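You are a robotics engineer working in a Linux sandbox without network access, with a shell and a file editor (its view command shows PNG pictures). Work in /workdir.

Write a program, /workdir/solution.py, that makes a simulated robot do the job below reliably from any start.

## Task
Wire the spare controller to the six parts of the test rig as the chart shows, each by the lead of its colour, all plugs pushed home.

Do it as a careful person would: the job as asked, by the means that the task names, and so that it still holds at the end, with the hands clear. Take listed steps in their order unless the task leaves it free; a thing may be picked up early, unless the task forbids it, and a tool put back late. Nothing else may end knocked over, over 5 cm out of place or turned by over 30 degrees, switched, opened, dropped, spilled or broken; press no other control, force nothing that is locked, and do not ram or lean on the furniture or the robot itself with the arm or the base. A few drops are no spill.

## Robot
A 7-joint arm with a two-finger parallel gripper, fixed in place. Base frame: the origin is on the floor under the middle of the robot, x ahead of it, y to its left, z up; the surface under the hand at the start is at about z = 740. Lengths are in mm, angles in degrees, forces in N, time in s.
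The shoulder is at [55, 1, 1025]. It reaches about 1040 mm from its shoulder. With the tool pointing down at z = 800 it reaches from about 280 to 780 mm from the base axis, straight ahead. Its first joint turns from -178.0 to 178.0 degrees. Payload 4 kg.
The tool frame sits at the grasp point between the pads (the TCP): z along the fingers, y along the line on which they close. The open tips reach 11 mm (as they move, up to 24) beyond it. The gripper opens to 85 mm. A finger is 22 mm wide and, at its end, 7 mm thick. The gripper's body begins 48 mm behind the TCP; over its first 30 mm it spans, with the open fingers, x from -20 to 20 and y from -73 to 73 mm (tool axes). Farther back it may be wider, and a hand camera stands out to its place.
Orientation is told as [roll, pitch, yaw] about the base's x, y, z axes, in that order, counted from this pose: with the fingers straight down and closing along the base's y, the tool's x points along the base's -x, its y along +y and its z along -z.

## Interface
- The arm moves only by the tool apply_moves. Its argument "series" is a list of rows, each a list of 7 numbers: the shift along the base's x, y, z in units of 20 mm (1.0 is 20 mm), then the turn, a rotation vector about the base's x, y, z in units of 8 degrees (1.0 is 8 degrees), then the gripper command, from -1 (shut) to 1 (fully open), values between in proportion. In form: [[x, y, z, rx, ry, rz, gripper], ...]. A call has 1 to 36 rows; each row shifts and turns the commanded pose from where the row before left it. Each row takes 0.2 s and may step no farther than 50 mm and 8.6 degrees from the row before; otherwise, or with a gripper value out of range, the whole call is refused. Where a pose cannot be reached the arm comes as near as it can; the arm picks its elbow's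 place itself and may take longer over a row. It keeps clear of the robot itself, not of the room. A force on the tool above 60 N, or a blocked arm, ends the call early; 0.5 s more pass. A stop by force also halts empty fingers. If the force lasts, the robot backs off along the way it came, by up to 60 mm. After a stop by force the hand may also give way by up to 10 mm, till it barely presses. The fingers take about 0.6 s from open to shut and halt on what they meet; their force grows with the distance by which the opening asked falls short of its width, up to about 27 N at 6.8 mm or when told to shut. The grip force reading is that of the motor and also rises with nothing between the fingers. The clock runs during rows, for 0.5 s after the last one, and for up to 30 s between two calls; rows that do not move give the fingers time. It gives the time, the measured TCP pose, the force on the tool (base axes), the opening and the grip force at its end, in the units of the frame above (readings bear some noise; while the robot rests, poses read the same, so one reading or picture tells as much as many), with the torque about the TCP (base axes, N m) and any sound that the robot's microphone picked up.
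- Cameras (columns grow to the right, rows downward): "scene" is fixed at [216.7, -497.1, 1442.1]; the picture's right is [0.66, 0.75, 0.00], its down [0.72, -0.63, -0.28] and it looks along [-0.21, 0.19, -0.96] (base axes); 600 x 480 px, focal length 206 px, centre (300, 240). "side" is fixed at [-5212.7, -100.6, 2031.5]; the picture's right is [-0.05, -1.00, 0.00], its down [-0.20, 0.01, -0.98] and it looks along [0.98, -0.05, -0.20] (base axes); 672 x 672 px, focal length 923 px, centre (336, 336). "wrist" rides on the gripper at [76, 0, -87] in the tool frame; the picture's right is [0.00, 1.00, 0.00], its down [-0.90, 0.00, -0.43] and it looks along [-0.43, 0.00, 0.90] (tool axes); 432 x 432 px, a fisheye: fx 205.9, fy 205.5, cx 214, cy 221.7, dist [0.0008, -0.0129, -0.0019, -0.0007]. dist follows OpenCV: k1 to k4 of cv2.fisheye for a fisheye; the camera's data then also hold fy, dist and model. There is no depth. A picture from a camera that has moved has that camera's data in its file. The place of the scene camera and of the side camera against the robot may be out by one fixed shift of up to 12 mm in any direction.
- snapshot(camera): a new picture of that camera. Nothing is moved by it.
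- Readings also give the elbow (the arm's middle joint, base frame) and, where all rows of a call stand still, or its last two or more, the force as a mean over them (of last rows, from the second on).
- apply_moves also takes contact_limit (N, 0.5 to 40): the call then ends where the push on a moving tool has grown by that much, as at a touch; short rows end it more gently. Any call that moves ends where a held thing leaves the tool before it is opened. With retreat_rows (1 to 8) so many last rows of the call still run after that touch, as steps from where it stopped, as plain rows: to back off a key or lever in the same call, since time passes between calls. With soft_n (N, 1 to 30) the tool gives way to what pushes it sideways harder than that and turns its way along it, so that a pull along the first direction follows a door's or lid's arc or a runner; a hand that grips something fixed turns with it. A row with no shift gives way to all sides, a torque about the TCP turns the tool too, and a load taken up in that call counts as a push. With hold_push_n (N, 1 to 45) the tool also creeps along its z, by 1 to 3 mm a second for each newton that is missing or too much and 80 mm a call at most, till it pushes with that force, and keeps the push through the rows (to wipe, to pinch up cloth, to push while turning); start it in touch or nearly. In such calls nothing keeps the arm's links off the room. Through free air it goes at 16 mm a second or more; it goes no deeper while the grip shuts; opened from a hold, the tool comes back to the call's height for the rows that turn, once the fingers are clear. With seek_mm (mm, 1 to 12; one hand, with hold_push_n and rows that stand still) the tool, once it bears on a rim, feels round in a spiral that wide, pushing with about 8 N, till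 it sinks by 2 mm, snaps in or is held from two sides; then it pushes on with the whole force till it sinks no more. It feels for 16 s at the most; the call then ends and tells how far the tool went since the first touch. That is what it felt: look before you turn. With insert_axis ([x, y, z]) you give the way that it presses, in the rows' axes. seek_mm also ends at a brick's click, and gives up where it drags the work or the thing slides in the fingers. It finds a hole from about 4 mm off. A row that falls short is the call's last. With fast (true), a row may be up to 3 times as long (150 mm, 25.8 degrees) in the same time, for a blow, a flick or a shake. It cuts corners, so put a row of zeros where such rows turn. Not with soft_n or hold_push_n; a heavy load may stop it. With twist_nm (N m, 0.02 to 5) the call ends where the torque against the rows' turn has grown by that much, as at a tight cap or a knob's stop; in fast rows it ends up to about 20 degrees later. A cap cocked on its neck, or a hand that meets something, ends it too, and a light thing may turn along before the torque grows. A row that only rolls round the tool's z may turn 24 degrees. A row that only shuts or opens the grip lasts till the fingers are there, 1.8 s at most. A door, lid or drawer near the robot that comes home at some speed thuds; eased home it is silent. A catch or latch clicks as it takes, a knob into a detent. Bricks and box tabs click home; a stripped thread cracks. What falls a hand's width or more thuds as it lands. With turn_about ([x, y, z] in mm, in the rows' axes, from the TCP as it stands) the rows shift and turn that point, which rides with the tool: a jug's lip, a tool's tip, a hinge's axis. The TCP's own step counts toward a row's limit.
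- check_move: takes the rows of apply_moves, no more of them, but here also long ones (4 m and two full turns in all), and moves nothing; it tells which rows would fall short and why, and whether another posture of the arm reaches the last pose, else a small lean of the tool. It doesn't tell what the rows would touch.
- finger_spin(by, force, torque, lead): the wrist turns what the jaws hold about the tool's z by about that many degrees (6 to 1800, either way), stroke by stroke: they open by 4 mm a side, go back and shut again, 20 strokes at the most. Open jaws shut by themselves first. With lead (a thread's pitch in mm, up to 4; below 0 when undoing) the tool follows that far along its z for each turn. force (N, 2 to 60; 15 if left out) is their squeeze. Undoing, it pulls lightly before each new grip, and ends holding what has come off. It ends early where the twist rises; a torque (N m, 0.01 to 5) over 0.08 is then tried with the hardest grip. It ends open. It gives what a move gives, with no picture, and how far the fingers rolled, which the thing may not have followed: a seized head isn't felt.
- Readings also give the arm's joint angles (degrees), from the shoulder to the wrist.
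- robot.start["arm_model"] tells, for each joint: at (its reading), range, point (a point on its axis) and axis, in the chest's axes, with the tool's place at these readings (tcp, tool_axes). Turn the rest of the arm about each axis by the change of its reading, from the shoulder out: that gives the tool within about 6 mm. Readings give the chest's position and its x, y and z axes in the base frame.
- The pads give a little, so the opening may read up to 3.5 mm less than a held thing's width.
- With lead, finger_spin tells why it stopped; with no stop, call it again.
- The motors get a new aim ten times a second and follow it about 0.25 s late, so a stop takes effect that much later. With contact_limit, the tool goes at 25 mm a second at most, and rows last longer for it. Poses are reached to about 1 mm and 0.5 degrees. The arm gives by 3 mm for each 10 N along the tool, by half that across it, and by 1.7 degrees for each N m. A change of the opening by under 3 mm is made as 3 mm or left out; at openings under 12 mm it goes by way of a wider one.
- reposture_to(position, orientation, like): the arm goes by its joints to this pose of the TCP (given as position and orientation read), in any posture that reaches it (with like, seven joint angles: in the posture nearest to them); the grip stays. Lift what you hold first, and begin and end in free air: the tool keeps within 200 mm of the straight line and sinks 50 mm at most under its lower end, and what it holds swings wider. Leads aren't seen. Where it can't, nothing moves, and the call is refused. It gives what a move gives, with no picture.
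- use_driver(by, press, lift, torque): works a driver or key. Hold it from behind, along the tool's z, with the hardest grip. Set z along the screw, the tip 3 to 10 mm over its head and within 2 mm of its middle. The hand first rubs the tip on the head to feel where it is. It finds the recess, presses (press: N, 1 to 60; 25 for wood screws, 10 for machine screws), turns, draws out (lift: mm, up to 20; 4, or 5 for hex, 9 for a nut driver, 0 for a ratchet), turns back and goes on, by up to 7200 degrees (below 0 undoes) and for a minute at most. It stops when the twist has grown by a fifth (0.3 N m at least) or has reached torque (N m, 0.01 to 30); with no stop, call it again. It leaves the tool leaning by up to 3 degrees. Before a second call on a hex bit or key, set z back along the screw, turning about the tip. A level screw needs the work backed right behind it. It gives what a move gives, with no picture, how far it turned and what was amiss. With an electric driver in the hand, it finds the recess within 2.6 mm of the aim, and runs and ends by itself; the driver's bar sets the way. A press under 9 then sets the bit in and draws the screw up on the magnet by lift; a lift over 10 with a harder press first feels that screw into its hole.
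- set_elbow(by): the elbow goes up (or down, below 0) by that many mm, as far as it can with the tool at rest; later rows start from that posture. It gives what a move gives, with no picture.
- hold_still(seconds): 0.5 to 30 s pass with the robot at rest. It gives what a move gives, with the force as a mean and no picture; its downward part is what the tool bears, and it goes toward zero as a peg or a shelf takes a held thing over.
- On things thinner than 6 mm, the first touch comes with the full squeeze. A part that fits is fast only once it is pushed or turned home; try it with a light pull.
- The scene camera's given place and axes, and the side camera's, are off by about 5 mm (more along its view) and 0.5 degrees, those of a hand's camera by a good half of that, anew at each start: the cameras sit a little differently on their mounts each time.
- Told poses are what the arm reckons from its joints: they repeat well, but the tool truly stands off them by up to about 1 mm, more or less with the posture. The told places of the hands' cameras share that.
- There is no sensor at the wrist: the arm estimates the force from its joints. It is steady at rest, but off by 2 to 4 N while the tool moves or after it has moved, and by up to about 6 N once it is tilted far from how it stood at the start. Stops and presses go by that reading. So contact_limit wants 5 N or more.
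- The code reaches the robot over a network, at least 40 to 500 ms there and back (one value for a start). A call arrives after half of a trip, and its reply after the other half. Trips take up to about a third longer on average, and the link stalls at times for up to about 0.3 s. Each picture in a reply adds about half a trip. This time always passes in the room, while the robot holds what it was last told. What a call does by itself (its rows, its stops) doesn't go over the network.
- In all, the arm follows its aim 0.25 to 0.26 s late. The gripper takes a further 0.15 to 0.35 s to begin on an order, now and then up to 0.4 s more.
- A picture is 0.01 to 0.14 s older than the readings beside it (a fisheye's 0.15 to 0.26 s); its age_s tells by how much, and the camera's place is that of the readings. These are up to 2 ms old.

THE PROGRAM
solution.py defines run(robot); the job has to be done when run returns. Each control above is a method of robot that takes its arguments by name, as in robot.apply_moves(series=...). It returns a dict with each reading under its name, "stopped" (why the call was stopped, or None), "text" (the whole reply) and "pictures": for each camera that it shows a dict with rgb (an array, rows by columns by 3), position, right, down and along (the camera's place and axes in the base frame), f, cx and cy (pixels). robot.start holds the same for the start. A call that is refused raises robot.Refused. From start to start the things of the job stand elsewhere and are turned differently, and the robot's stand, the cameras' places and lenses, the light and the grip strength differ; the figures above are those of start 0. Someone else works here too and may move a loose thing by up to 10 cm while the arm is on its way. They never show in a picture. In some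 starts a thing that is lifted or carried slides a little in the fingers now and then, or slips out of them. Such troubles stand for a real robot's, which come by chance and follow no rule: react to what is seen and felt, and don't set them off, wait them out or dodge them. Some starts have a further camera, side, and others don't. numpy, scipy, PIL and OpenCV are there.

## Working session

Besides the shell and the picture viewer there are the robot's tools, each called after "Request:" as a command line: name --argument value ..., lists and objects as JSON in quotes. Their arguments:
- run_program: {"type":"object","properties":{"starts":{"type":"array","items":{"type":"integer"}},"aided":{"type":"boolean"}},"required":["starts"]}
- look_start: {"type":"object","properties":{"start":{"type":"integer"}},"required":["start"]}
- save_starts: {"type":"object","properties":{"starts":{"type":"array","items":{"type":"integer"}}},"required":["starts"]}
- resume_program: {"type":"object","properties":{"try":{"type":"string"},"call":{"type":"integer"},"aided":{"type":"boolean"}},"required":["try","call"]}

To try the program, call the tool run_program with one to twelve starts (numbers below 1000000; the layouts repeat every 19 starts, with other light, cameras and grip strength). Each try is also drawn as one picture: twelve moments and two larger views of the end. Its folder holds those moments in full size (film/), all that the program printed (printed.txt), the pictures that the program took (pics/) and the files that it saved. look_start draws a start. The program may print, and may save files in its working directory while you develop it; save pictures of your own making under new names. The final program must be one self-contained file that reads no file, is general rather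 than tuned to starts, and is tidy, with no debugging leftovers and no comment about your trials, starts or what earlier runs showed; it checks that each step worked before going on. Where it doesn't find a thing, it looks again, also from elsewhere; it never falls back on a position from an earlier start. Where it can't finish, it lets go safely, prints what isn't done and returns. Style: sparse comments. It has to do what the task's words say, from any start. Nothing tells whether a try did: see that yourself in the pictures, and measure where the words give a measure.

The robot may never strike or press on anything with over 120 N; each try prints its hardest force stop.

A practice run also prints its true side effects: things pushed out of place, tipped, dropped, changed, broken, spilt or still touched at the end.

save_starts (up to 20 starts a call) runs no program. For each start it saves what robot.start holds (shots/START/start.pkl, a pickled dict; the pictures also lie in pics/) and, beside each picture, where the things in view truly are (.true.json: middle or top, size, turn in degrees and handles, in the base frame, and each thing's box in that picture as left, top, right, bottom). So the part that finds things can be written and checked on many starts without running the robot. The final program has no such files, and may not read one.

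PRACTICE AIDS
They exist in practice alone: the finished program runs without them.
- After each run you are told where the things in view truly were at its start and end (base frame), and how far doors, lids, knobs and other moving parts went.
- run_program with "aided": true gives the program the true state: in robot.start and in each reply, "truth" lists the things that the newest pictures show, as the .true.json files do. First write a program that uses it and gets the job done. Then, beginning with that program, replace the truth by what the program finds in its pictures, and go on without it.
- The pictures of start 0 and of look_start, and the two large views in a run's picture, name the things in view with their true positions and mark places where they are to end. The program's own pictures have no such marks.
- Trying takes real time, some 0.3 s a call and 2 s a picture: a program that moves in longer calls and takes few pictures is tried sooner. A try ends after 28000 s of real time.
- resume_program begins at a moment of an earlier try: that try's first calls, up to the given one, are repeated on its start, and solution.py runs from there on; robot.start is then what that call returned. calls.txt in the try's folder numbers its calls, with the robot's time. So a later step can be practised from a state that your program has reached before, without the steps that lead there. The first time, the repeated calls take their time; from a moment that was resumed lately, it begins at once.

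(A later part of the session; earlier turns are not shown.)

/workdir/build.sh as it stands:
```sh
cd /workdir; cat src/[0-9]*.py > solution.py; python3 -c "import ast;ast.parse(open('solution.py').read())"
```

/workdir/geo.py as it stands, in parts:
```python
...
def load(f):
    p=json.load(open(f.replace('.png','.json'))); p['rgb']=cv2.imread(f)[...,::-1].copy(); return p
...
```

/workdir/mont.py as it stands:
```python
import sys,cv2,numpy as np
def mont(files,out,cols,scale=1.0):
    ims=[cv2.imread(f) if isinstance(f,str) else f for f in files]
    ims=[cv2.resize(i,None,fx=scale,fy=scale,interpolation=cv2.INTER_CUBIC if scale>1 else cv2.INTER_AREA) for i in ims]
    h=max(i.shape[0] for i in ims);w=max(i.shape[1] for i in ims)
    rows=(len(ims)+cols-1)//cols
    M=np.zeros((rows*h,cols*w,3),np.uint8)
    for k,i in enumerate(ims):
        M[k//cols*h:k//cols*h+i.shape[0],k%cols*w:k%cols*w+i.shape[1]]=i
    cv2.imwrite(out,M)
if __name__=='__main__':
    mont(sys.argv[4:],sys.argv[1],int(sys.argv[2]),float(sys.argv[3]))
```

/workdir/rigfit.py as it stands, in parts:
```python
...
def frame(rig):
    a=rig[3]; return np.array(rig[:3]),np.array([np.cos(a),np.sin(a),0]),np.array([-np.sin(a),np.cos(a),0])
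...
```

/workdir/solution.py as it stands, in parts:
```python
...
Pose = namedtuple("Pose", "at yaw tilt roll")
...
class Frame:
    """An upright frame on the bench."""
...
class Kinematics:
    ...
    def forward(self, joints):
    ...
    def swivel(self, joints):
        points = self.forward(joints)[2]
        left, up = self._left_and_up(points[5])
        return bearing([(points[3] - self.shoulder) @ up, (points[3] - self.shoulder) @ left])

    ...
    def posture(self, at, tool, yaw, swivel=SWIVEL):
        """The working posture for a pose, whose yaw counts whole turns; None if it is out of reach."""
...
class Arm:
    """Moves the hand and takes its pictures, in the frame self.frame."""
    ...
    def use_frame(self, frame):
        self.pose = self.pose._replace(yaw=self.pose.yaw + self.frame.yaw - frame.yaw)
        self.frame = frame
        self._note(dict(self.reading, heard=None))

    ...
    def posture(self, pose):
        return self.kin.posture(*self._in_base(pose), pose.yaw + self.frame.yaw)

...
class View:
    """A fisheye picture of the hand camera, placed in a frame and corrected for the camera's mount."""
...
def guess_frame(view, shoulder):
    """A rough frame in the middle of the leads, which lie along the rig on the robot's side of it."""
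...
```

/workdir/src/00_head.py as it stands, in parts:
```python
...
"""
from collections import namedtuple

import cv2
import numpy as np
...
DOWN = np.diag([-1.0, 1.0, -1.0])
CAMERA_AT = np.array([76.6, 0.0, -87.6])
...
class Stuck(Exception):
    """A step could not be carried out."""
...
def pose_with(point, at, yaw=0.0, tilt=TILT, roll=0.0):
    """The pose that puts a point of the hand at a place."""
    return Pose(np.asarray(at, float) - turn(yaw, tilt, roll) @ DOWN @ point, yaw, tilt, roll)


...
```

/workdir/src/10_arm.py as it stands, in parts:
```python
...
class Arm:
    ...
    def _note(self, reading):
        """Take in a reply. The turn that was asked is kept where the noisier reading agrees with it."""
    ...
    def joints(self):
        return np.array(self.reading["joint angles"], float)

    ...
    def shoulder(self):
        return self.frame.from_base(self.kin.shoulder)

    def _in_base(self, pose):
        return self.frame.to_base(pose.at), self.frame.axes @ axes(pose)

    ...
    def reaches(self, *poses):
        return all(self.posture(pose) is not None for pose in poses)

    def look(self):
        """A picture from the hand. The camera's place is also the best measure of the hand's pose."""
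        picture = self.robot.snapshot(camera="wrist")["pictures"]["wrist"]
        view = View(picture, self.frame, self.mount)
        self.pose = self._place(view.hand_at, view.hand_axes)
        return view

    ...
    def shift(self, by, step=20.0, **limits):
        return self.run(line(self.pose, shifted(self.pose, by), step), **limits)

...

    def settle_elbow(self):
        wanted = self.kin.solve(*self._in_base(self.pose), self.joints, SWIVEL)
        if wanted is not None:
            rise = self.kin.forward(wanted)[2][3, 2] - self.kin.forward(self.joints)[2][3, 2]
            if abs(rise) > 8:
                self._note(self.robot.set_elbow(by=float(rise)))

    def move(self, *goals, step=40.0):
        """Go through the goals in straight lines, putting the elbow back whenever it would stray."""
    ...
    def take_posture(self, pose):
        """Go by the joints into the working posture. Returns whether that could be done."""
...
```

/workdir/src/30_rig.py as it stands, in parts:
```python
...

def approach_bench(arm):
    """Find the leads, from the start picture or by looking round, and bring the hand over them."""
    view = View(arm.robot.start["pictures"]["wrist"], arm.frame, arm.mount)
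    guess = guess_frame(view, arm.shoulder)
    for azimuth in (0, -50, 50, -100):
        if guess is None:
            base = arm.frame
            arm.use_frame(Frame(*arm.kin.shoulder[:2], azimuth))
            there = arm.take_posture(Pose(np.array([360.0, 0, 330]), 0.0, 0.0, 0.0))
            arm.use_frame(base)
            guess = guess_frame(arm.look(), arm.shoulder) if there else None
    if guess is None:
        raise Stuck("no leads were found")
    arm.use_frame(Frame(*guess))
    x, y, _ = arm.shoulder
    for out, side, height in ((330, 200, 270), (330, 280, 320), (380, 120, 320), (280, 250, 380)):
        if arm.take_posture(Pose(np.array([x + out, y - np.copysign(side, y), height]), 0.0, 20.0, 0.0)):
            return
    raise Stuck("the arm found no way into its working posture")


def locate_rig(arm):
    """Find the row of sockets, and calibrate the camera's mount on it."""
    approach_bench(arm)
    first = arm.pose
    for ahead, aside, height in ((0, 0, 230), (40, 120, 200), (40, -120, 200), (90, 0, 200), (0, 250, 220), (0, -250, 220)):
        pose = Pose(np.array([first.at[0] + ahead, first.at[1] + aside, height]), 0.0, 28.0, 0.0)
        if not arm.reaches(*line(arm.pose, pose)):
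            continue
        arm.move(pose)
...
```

```bash
cd /workdir && cat > t6.py <<'E'
import pickle, numpy as np
from solution import *
np.set_printoptions(precision=1,suppress=True,linewidth=200)
class R:
    def __init__(s,n): s.start=pickle.load(open(f'shots/{n}/start.pkl','rb'))
def dev(kin,a,b):
    P=np.array([kin.forward(a+(b-a)*t)[0] for t in np.linspace(0,1,30)])
    d=P[-1]-P[0]; t=np.clip((P-P[0])@d/(d@d),0,1)
    return round(np.linalg.norm(P-P[0]-t[:,None]*d,axis=1).max()), round(min(P[0,2],P[-1,2])-P[:,2].min())
for n in range(19):
    arm=Arm(R(n))
    view=View(arm.robot.start["pictures"]["wrist"], arm.frame, arm.mount)
    arm.use_frame(Frame(*guess_frame(view,arm.shoulder)))
    x,y,_=arm.shoulder
    out=[]
    for o, side, height in ((330, 200, 270), (330, 280, 320), (380, 120, 320), (280, 250, 380)):
        p=Pose(np.array([x + o, y - np.copysign(side, y), height]), 0.0, 20.0, 0.0)
        q=arm.posture(p)
        out.append(None if q is None else dev(arm.kin,arm.joints,q))
    print(n,round(arm.kin.swivel(arm.joints)),arm.joints,q,out)
E
python3 t6.py
```

```text
0 -1 [-97.2   8.9   0.3  83.7  -0.1  87.4 -82.5] [ 36.9  35.7 119.8  98.9 151.2 -79.4  -6.2] [(312, 0), (373, 0), (325, 0), (396, 8)]
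1 -2 [ 57.   11.1  -3.2  87.8   0.7  81.  119.9] [126.9  35.7 119.8  98.8 151.2 -79.5  -6.1] [(306, 0), (310, 1), (319, 0), (354, 6)]
2 -30 [-37.9  23.  -66.4  80.4  21.2  90.  153.4] [124.1  35.7 119.8  98.8 151.2 -79.4  -6.2] [(313, 25), (351, 31), (326, 23), (376, 42)]
3 -1 [ -48.5   11.2    2.3   81.    -0.4   87.9 -129.3] [ 33.2  35.7 119.8  98.9 151.2 -79.4  -6.1] [(332, 0), (348, 0), (337, 0), (370, 7)]
4 -35 [-34.5  27.5 -74.8  93.1  26.8  80.2 136.7] [129.2  35.7 119.8  98.9 151.2 -79.4  -6.1] [(291, 88), (325, 72), (308, 89), (352, 56)]
5 -3 [ 74.5  18.6  -4.8  80.4   1.6  81.  100.7] [132.8  35.7 119.8  98.9 151.2 -79.4  -6.1] [(328, 0), (335, 5), (354, 8), (373, 6)]
6 -1 [ 57.7  11.2   1.4  79.8  -0.3  89.  123.6] [126.3  35.7 119.8  98.9 151.2 -79.4  -6.1] [(335, 0), (341, 0), (344, 0), (379, 5)]
7 -1 [ 51.8  14.8   1.1  82.2  -0.3  82.9 129.4] [127.5  35.7 119.8  98.8 151.2 -79.4  -6.1] [(323, 0), (332, 0), (333, 0), (367, 6)]
8 -32 [-32.2  24.9 -74.7  94.4  24.5  79.6 134.3] [125.4  35.7 119.8  98.9 151.2 -79.4  -6.2] [(293, 79), (319, 65), (299, 83), (348, 50)]
9 -30 [-37.7  23.6 -67.1  82.5  21.9  88.  151.7] [123.5  35.7 119.8  98.8 151.2 -79.4  -6.2] [(307, 31), (345, 36), (321, 36), (370, 43)]
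10 -2 [ 53.3   3.5  -2.6  87.5   0.2  89.1 124.1] [126.   35.7 119.8  98.8 151.2 -79.5  -6.2] [(311, 0), (319, 0), (318, 0), (357, 1)]
11 -3 [ 39.4  25.6  -1.7  64.8   0.8  89.5 139.1] [129.   35.7 119.8  98.9 151.2 -79.4  -6.2] [(287, 0), (313, 0), (353, 0), (334, 7)]
12 50 [  50.7   32.6   94.8   83.9  -32.8   97.7 -139.8] [ 34.   35.7 119.8  98.9 151.2 -79.4  -6.1] [(397, 0), (402, 0), (407, 0), (417, 0)]
13 9 [ -10.1   13.8   33.    80.    -7.5   88.4 -137.4] [ 31.9  35.7 119.8  98.9 151.2 -79.4  -6.1] [(349, 0), (358, 0), (361, 0), (388, 3)]
14 -7 [ 27.5  14.7 -15.7  83.8   4.   82.2 136.7] [127.9  35.7 119.8  98.9 151.2 -79.4  -6.1] [(309, 0), (334, 3), (321, 0), (349, 10)]
15 -1 [ 63.2  11.8   0.1  92.6   0.   75.6 117. ] [129.   35.7 119.8  98.9 151.2 -79.5  -6.1] [(290, 0), (295, 8), (307, 11), (341, 4)]
16 0 [ 73.5  15.5   2.7  79.2  -0.7  85.3 109.2] [128.6  35.7 119.8  98.9 151.2 -79.5  -6.1] [(336, 0), (343, 0), (357, 0), (380, 6)]
17 -2 [ 18.7   1.6 -12.1  88.5   0.3  90.  149.2] [126.9  35.7 119.8  98.8 151.2 -79.5  -6.2] [(338, 0), (362, 1), (324, 0), (388, 2)]
18 -1 [ 78.3   6.4  -0.9  87.3   0.1  86.3 100.8] [130.6  35.7 119.8  98.9 151.2 -79.4  -6.2] [(316, 0), (321, 0), (336, 0), (362, 8)]
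```

```bash
cd /workdir && cp solution.py lib0.py && cat > solution.py <<'E'
import sys; sys.path.insert(0,'/workdir')
from lib0 import *
def run(robot):
    arm=Arm(robot)
    view=View(arm.robot.start["pictures"]["wrist"], arm.frame, arm.mount)
    arm.use_frame(Frame(*guess_frame(view,arm.shoulder)))
    x,y,_=arm.shoulder
    def attempt(o,side,h,tilt):
        pose=Pose(np.array([x + o, y - np.copysign(side, y), h]), 0.0, tilt, 0.0)
        q=arm.posture(pose)
        if q is None: print(o,side,h,'no posture'); return False
        at,tool=arm._in_base(pose)
        try:
            r=robot.reposture_to(position=at.tolist(), like=q.tolist(),orientation=Rotation.from_matrix(tool @ DOWN).as_euler("xyz", degrees=True).tolist())
            print(o,side,h,'ok',r['time_s'],r['joint angles'],q.round()); return True
        except robot.Refused as e:
            print(o,side,h,q.round(),e); return False
    if attempt(330,200,270,20): return
    r=robot.set_elbow(by=150); print(r['text'])
    for c in ((330,200,270,20),(330,200,210,5),(400,100,250,5),(400,0,250,5)):
        if attempt(*c): return
E
```

```text
(no output)
```

Request:
run_program --starts '[2,4,8,9,12]'

```text
start 2: the program ran to its end; ended at 18 s after 4 calls; force stops 0; side effects: none; picture: runs/011_start2/film.png
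truly, at the start (base frame, mm): blue lead middle [456.0, 332.0, 743.0]; blue plug middle [413.0, 603.0, 746.0], turned -166.0 degrees; blue plug middle [466.0, 58.0, 749.0], turned 8.0 degrees; red lead middle [406.0, 277.0, 743.0]; red plug middle [455.0, 548.0, 746.0], turned -101.0 degrees; red plug middle [361.0, 5.0, 746.0], turned 172.0 degrees; orange lead middle [521.0, 204.0, 743.0]; orange plug middle [536.0, 480.0, 746.0], turned 93.0 degrees; orange plug middle [504.0, -71.0, 746.0], turned 24.0 degrees; yellow lead middle [327.0, 46.0, 743.0]; yellow plug middle [342.0, 321.0, 746.0], turned 19.0 degrees; yellow plug middle [311.0, -229.0, 746.0], turned 145.0 degrees; green lead middle [468.0, 96.0, 743.0]; green plug middle [441.0, 371.0, 746.0], turned 13.0 degrees; green plug middle [499.0, -179.0, 746.0], turned -164.0 degrees; white lead middle [496.0, 20.0, 744.0]
truly, at the end (base frame, mm): blue lead middle [456.0, 332.0, 743.0]; blue plug middle [413.0, 603.0, 746.0], turned -166.0 degrees; blue plug middle [466.0, 58.0, 749.0], turned 8.0 degrees; red lead middle [406.0, 277.0, 743.0]; red plug middle [455.0, 548.0, 746.0], turned -101.0 degrees; red plug middle [361.0, 5.0, 746.0], turned 172.0 degrees; orange lead middle [521.0, 204.0, 743.0]; orange plug middle [536.0, 480.0, 746.0], turned 93.0 degrees; orange plug middle [504.0, -71.0, 746.0], turned 24.0 degrees; yellow lead middle [327.0, 46.0, 743.0]; yellow plug middle [342.0, 321.0, 746.0], turned 19.0 degrees; yellow plug middle [311.0, -229.0, 746.0], turned 145.0 degrees; green lead middle [468.0, 96.0, 743.0]; green plug middle [441.0, 371.0, 746.0], turned 13.0 degrees; green plug middle [499.0, -179.0, 746.0], turned -164.0 degrees; white lead middle [496.0, 20.0, 744.0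]
330 200 270 [108.  41. 112. 116. 137. -65.  15.] it found no way there; nothing moved
time_s: 2.3
position: [457.9, 40.9, 1106.9]
orientation: [-0.2, 0.0, 0.1]
force: [0.3, 1.3, -0.2]
moment: [-0.2, -0.01, -0.04]
grip_width: 85.1
gripper_force: 0.1
joint angles: [-25.8, 16.3, -43.4, 80.7, 11.3, 87.4, 163.1]
elbow: [160.0, -55.9, 1430.1]
out of reach, approached as far as the arm can: row 1
chest position: [0.0, 0.0, 1024.9]
chest axes: [[1.0, 0.0, 0.0], [0.0, 1.0, 0.0], [0.0, 0.0, 1.0]]
330 200 270 [108.  41. 112. 116. 137. -65.  15.] it found no way there; nothing moved
330 200 210 ok 17.4 [88.6, 44.0, 96.4, 111.4, 133.6, -74.2, 19.8] [ 88.  46.  98. 111. 132. -76.  21.]

start 4: the program ran to its end; ended at 17 s after 4 calls; force stops 0; side effects: none; picture: runs/011_start4/film.png
truly, at the start (base frame, mm): blue lead middle [452.0, 369.0, 743.0]; blue plug middle [383.0, 635.0, 746.0], turned 147.0 degrees; blue plug middle [562.0, 121.0, 746.0], turned -50.0 degrees; red lead middle [379.0, 280.0, 743.0]; red plug middle [348.0, 547.0, 746.0], turned -163.0 degrees; red plug middle [361.0, 5.0, 746.0], turned 134.0 degrees; orange lead middle [494.0, 155.0, 743.0]; orange plug middle [487.0, 430.0, 746.0], turned -173.0 degrees; orange plug middle [511.0, -120.0, 746.0], turned -38.0 degrees; yellow lead middle [341.0, 216.0, 743.0]; yellow plug middle [340.0, 491.0, 746.0], turned 9.0 degrees; yellow plug middle [347.0, -60.0, 746.0], turned 147.0 degrees; green lead middle [502.0, 45.0, 743.0]; green plug middle [531.0, 321.0, 746.0], turned -4.0 degrees; green plug middle [474.0, -231.0, 746.0], turned 179.0 degrees; white lead middle [340.0, 184.0, 743.0]
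truly, at the end (base frame, mm): blue lead middle [452.0, 369.0, 743.0]; blue plug middle [383.0, 635.0, 746.0], turned 147.0 degrees; blue plug middle [562.0, 121.0, 746.0], turned -50.0 degrees; red lead middle [379.0, 280.0, 743.0]; red plug middle [348.0, 547.0, 746.0], turned -163.0 degrees; red plug middle [361.0, 5.0, 746.0], turned 134.0 degrees; orange lead middle [494.0, 155.0, 743.0]; orange plug middle [487.0, 430.0, 746.0], turned -173.0 degrees; orange plug middle [511.0, -120.0, 746.0], turned -38.0 degrees; yellow lead middle [341.0, 216.0, 743.0]; yellow plug middle [340.0, 491.0, 746.0], turned 9.0 degrees; yellow plug middle [347.0, -60.0, 746.0], turned 147.0 degrees; green lead middle [502.0, 45.0, 743.0]; green plug middle [531.0, 321.0, 746.0], turned -4.0 degrees; green plug middle [474.0, -231.0, 746.0], turned 179.0 degrees; white lead middle [340.0, 184.0, 743.0]
330 200 270 [113.  41. 112. 116. 137. -65.  16.] it found no way there; nothing moved
time_s: 3.1
position: [431.3, 102.5, 1041.0]
orientation: [0.0, 0.0, 0.0]
force: [0.4, -1.2, 1.6]
moment: [0.16, -0.01, -0.05]
grip_width: 85.3
gripper_force: 0.0
joint angles: [-0.5, 12.5, -19.5, 94.1, 4.3, 74.1, 160.2]
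elbow: [149.0, -6.0, 1436.0]
out of reach, approached as far as the arm can: row 1
chest position: [0.1, -0.1, 1024.8]
chest axes: [[1.0, 0.0, 0.0], [0.0, 1.0, 0.0], [0.0, 0.0, 1.0]]
330 200 270 [113.  41. 112. 116. 137. -65.  16.] it found no way there; nothing moved
330 200 210 ok 17.0 [93.7, 43.6, 96.0, 111.6, 133.6, -73.8, 19.4] [ 93.  46.  98. 111. 132. -76.  21.]

start 8: the program ran to its end; ended at 16 s after 4 calls; force stops 0; side effects: none; picture: runs/011_start8/film.png
truly, at the start (base frame, mm): blue lead middle [469.0, 483.0, 743.0]; blue plug middle [442.0, 758.0, 746.0], turned 99.0 degrees; blue plug middle [496.0, 209.0, 746.0], turned 159.0 degrees; red lead middle [297.0, 391.0, 743.0]; red plug middle [319.0, 666.0, 746.0], turned 139.0 degrees; red plug middle [275.0, 116.0, 746.0], turned 145.0 degrees; orange lead middle [420.0, 362.0, 743.0]; orange plug middle [411.0, 638.0, 746.0], turned 117.0 degrees; orange plug middle [429.0, 87.0, 746.0], turned 87.0 degrees; yellow lead middle [257.0, 342.0, 743.0]; yellow plug middle [280.0, 617.0, 746.0], turned 18.0 degrees; yellow plug middle [235.0, 67.0, 746.0], turned 144.0 degrees; green lead middle [466.0, 213.0, 743.0]; green plug middle [453.0, 491.0, 746.0], turned 7.0 degrees; green plug middle [478.0, -65.0, 746.0], turned 178.0 degrees; white lead middle [365.0, 273.0, 743.0]
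truly, at the end (base frame, mm): blue lead middle [469.0, 483.0, 743.0]; blue plug middle [442.0, 758.0, 746.0], turned 99.0 degrees; blue plug middle [496.0, 209.0, 746.0], turned 159.0 degrees; red lead middle [297.0, 391.0, 743.0]; red plug middle [319.0, 666.0, 746.0], turned 139.0 degrees; red plug middle [275.0, 116.0, 746.0], turned 145.0 degrees; orange lead middle [420.0, 362.0, 743.0]; orange plug middle [411.0, 638.0, 746.0], turned 117.0 degrees; orange plug middle [429.0, 87.0, 746.0], turned 87.0 degrees; yellow lead middle [257.0, 342.0, 743.0]; yellow plug middle [280.0, 617.0, 746.0], turned 18.0 degrees; yellow plug middle [235.0, 67.0, 746.0], turned 144.0 degrees; green lead middle [466.0, 213.0, 743.0]; green plug middle [453.0, 491.0, 746.0], turned 7.0 degrees; green plug middle [478.0, -65.0, 746.0], turned 178.0 degrees; white lead middle [365.0, 273.0, 743.0]
330 200 270 [109.  41. 112. 116. 137. -65.  15.] it found no way there; nothing moved
time_s: 2.4
position: [412.1, 126.0, 1045.3]
orientation: [0.0, -0.1, 0.0]
force: [0.4, -0.3, 0.0]
moment: [0.14, 0.01, 0.01]
grip_width: 85.1
gripper_force: 0.0
joint angles: [-13.7, 13.5, -41.4, 94.9, 9.2, 75.0, 150.6]
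elbow: [149.9, -29.0, 1435.1]
out of reach, approached as far as the arm can: row 1
chest position: [-0.0, 0.1, 1024.8]
chest axes: [[1.0, 0.0, 0.0], [0.0, 1.0, 0.0], [0.0, 0.0, 1.0]]
330 200 270 [109.  41. 112. 116. 137. -65.  15.] it found no way there; nothing moved
330 200 210 ok 15.8 [90.0, 43.4, 95.9, 111.7, 133.7, -73.5, 19.5] [ 90.  46.  98. 111. 132. -76.  21.]

start 9: the program ran to its end; ended at 14 s after 4 calls; force stops 0; side effects: none; picture: runs/011_start9/film.png
truly, at the start (base frame, mm): blue lead middle [331.0, 436.0, 743.0]; blue plug middle [348.0, 711.0, 746.0], turned 90.0 degrees; blue plug middle [313.0, 161.0, 746.0], turned 150.0 degrees; red lead middle [269.0, 360.0, 743.0]; red plug middle [302.0, 634.0, 746.0], turned 129.0 degrees; red plug middle [237.0, 86.0, 746.0], turned 133.0 degrees; orange lead middle [484.0, 494.0, 743.0]; orange plug middle [490.0, 769.0, 746.0], turned 107.0 degrees; orange plug middle [477.0, 218.0, 746.0], turned 86.0 degrees; yellow lead middle [277.0, 275.0, 743.0]; yellow plug middle [267.0, 550.0, 746.0], turned -92.0 degrees; yellow plug middle [273.0, -1.0, 746.0], turned 121.0 degrees; green lead middle [393.0, 332.0, 743.0]; green plug middle [409.0, 610.0, 746.0], turned 1.0 degrees; green plug middle [378.0, 55.0, 746.0], turned 172.0 degrees; white lead middle [420.0, 187.0, 743.0]
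truly, at the end (base frame, mm): blue lead middle [331.0, 436.0, 743.0]; blue plug middle [348.0, 711.0, 746.0], turned 90.0 degrees; blue plug middle [313.0, 161.0, 746.0], turned 150.0 degrees; red lead middle [269.0, 360.0, 743.0]; red plug middle [302.0, 634.0, 746.0], turned 129.0 degrees; red plug middle [237.0, 86.0, 746.0], turned 133.0 degrees; orange lead middle [484.0, 494.0, 743.0]; orange plug middle [490.0, 769.0, 746.0], turned 107.0 degrees; orange plug middle [477.0, 218.0, 746.0], turned 86.0 degrees; yellow lead middle [277.0, 275.0, 743.0]; yellow plug middle [267.0, 550.0, 746.0], turned -92.0 degrees; yellow plug middle [273.0, -1.0, 746.0], turned 121.0 degrees; green lead middle [393.0, 332.0, 743.0]; green plug middle [409.0, 610.0, 746.0], turned 1.0 degrees; green plug middle [378.0, 55.0, 746.0], turned 172.0 degrees; white lead middle [420.0, 187.0, 743.0]
330 200 270 [107.  41. 112. 116. 137. -65.  16.] it found no way there; nothing moved
time_s: 1.9
position: [457.7, 46.5, 1094.5]
orientation: [-0.2, -0.1, 0.1]
force: [1.3, 0.3, 1.2]
moment: [-0.12, 0.21, 0.01]
grip_width: 85.1
gripper_force: 0.1
joint angles: [-25.4, 16.6, -43.7, 82.8, 11.6, 85.1, 162.0]
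elbow: [161.1, -55.9, 1429.0]
out of reach, approached as far as the arm can: row 1
chest position: [-0.1, 0.1, 1024.8]
chest axes: [[1.0, 0.0, 0.0], [0.0, 1.0, 0.0], [0.0, 0.0, 1.0]]
330 200 270 [107.  41. 112. 116. 137. -65.  16.] it found no way there; nothing moved
330 200 210 ok 14.4 [88.2, 43.9, 96.2, 111.5, 133.6, -73.8, 19.5] [ 88.  46.  98. 111. 132. -76.  21.]

start 12: the program ran to its end; ended at 11 s after 1 calls; force stops 0; side effects: none; picture: runs/011_start12/film.png
truly, at the start (base frame, mm): blue lead middle [272.0, -476.0, 743.0]; blue plug middle [543.0, -516.0, 746.0], turned -21.0 degrees; blue plug middle [-2.0, -465.0, 746.0], turned -18.0 degrees; red lead middle [394.0, -265.0, 743.0]; red plug middle [670.0, -278.0, 746.0], turned 51.0 degrees; red plug middle [119.0, -252.0, 746.0], turned 57.0 degrees; orange lead middle [361.0, -481.0, 743.0]; orange plug middle [630.0, -471.0, 746.0], turned -101.0 degrees; orange plug middle [89.0, -503.0, 746.0], turned -92.0 degrees; yellow lead middle [217.0, -291.0, 743.0]; yellow plug middle [493.0, -299.0, 746.0], turned -69.0 degrees; yellow plug middle [-58.0, -283.0, 746.0], turned 57.0 degrees; green lead middle [303.0, -390.0, 743.0]; green plug middle [580.0, -391.0, 746.0], turned -86.0 degrees; green plug middle [24.0, -388.0, 746.0], turned 84.0 degrees; white lead middle [369.0, -338.0, 743.0]
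truly, at the end (base frame, mm): blue lead middle [272.0, -476.0, 743.0]; blue plug middle [543.0, -516.0, 746.0], turned -21.0 degrees; blue plug middle [-2.0, -465.0, 746.0], turned -18.0 degrees; red lead middle [394.0, -265.0, 743.0]; red plug middle [670.0, -278.0, 746.0], turned 51.0 degrees; red plug middle [119.0, -252.0, 746.0], turned 57.0 degrees; orange lead middle [361.0, -481.0, 743.0]; orange plug middle [630.0, -471.0, 746.0], turned -101.0 degrees; orange plug middle [89.0, -503.0, 746.0], turned -92.0 degrees; yellow lead middle [217.0, -291.0, 743.0]; yellow plug middle [493.0, -299.0, 746.0], turned -69.0 degrees; yellow plug middle [-58.0, -283.0, 746.0], turned 57.0 degrees; green lead middle [303.0, -390.0, 743.0]; green plug middle [580.0, -391.0, 746.0], turned -86.0 degrees; green plug middle [24.0, -388.0, 746.0], turned 84.0 degrees; white lead middle [369.0, -338.0, 743.0]
330 200 270 ok 11.3 [18.2, 40.3, 111.9, 115.9, 137.9, -63.8, 14.4] [ 17.  41. 112. 116. 137. -65.  16.]
```

```bash
cd /workdir && ls runs/010_start1/pics && python3 mont.py v/a.png 4 1 runs/010_start1/pics/*_wrist.png
```

```text
000_scene.json
000_scene.png
000_side.json
000_side.png
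000_wrist.json
000_wrist.png
006_wrist.json
006_wrist.png
008_wrist.json
008_wrist.png
011_wrist.json
011_wrist.png
013_wrist.json
013_wrist.png
016_wrist.json
016_wrist.png
018_wrist.json
018_wrist.png
020_wrist.json
020_wrist.png
```

View /workdir/v/a.png

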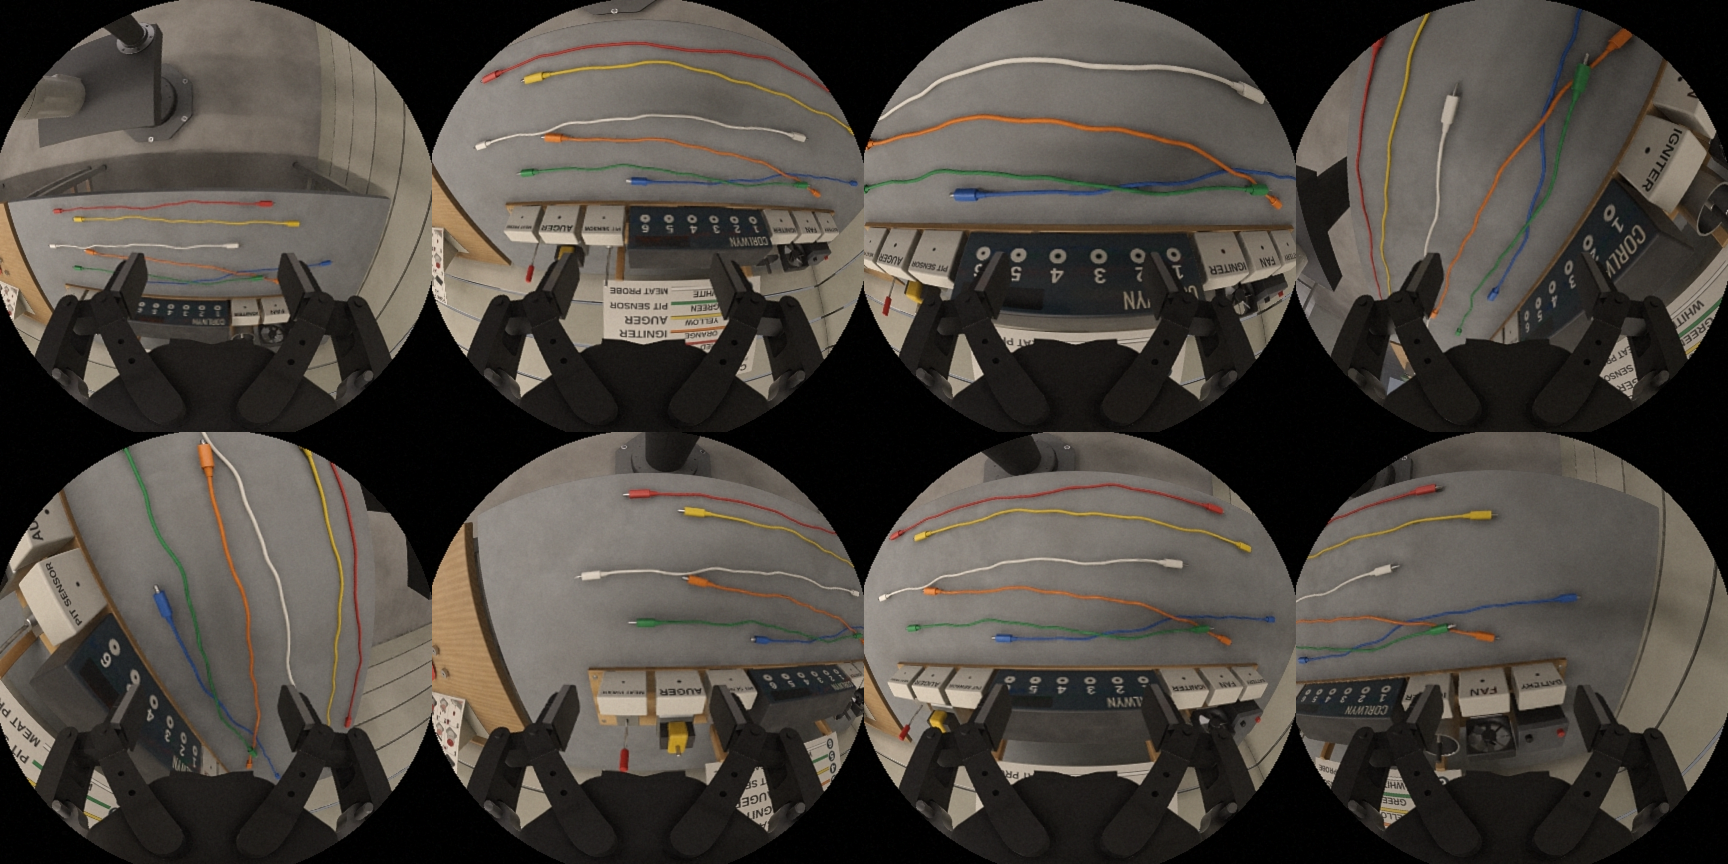

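```bash
cd /workdir && python3 - <<'E'
s=open('src/30_rig.py').read()
old=s[s.index("def approach_bench"):s.index("def locate_rig")]
new='''def face(arm, x, y, yaw):
    """Take the working posture somewhere in front of the robot, facing along a frame."""
    arm.use_frame(Frame(x, y, yaw))
    x, y, _ = arm.shoulder
    for lift in (0, 40, 40):
        arm.shift([0, 0, lift])
        for out, side, height, tilt in product((330, 400), (200, 100, 0), (210, 260), (5.0, 20.0)):
            if arm.take_posture(Pose(np.array([x + out, y - np.copysign(side, y), height]), 0.0, tilt, 0.0)):
                return
        arm.raise_elbow(150)
    raise Stuck("the arm found no way into its working posture")


def approach_bench(arm):
    """Find the leads, from the start picture or by looking round, and bring the hand over them."""
    guess = guess_frame(View(arm.robot.start["pictures"]["wrist"], Frame(), arm.mount), arm.kin.shoulder)
    for azimuth in (0, -50, 50, -100):
        if guess is None:
            face(arm, *arm.kin.shoulder[:2], azimuth)
            guess = guess_frame(View(arm.look().picture, Frame(), arm.mount), arm.kin.shoulder)
    if guess is None:
        raise Stuck("no leads were found")
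    face(arm, *guess)


'''
s=s.replace(old,new)
open('src/30_rig.py','w').write(s)
s=open('src/00_head.py').read()
s=s.replace("from collections import namedtuple\n","from collections import namedtuple\nfrom itertools import product\n")
open('src/00_head.py','w').write(s)
s=open('src/10_arm.py').read()
s=s.replace('''    def settle_elbow(self):''','''    def raise_elbow(self, by):
        self._note(self.robot.set_elbow(by=float(by)))

    def settle_elbow(self):''').replace("self._note(self.robot.set_elbow(by=float(rise)))","self.raise_elbow(rise)")
open('src/10_arm.py','w').write(s)
E
cat > src/90_run.py <<'E'
def run(robot):
    import pickle
    arm = Arm(robot)
    locate_rig(arm)
    pics = []
    for y in (-310, 0, 330):
        for roll in (0, 10, 20, 30):
            roll *= np.sign(y)
            pose = pose_with(CAMERA_AT, [-190, y - 260 * np.tan(np.radians(roll)), 260], 0.0, 0.0, roll)
            if arm.reaches(pose):
                arm.move(pose)
                pics.append(arm.look().picture)
                break
    pickle.dump((arm.frame.origin, arm.frame.yaw, arm.mount, pics, arm.shoulder), open("over.pkl", "wb"))
E
sh build.sh
```

```text
(no output)
```

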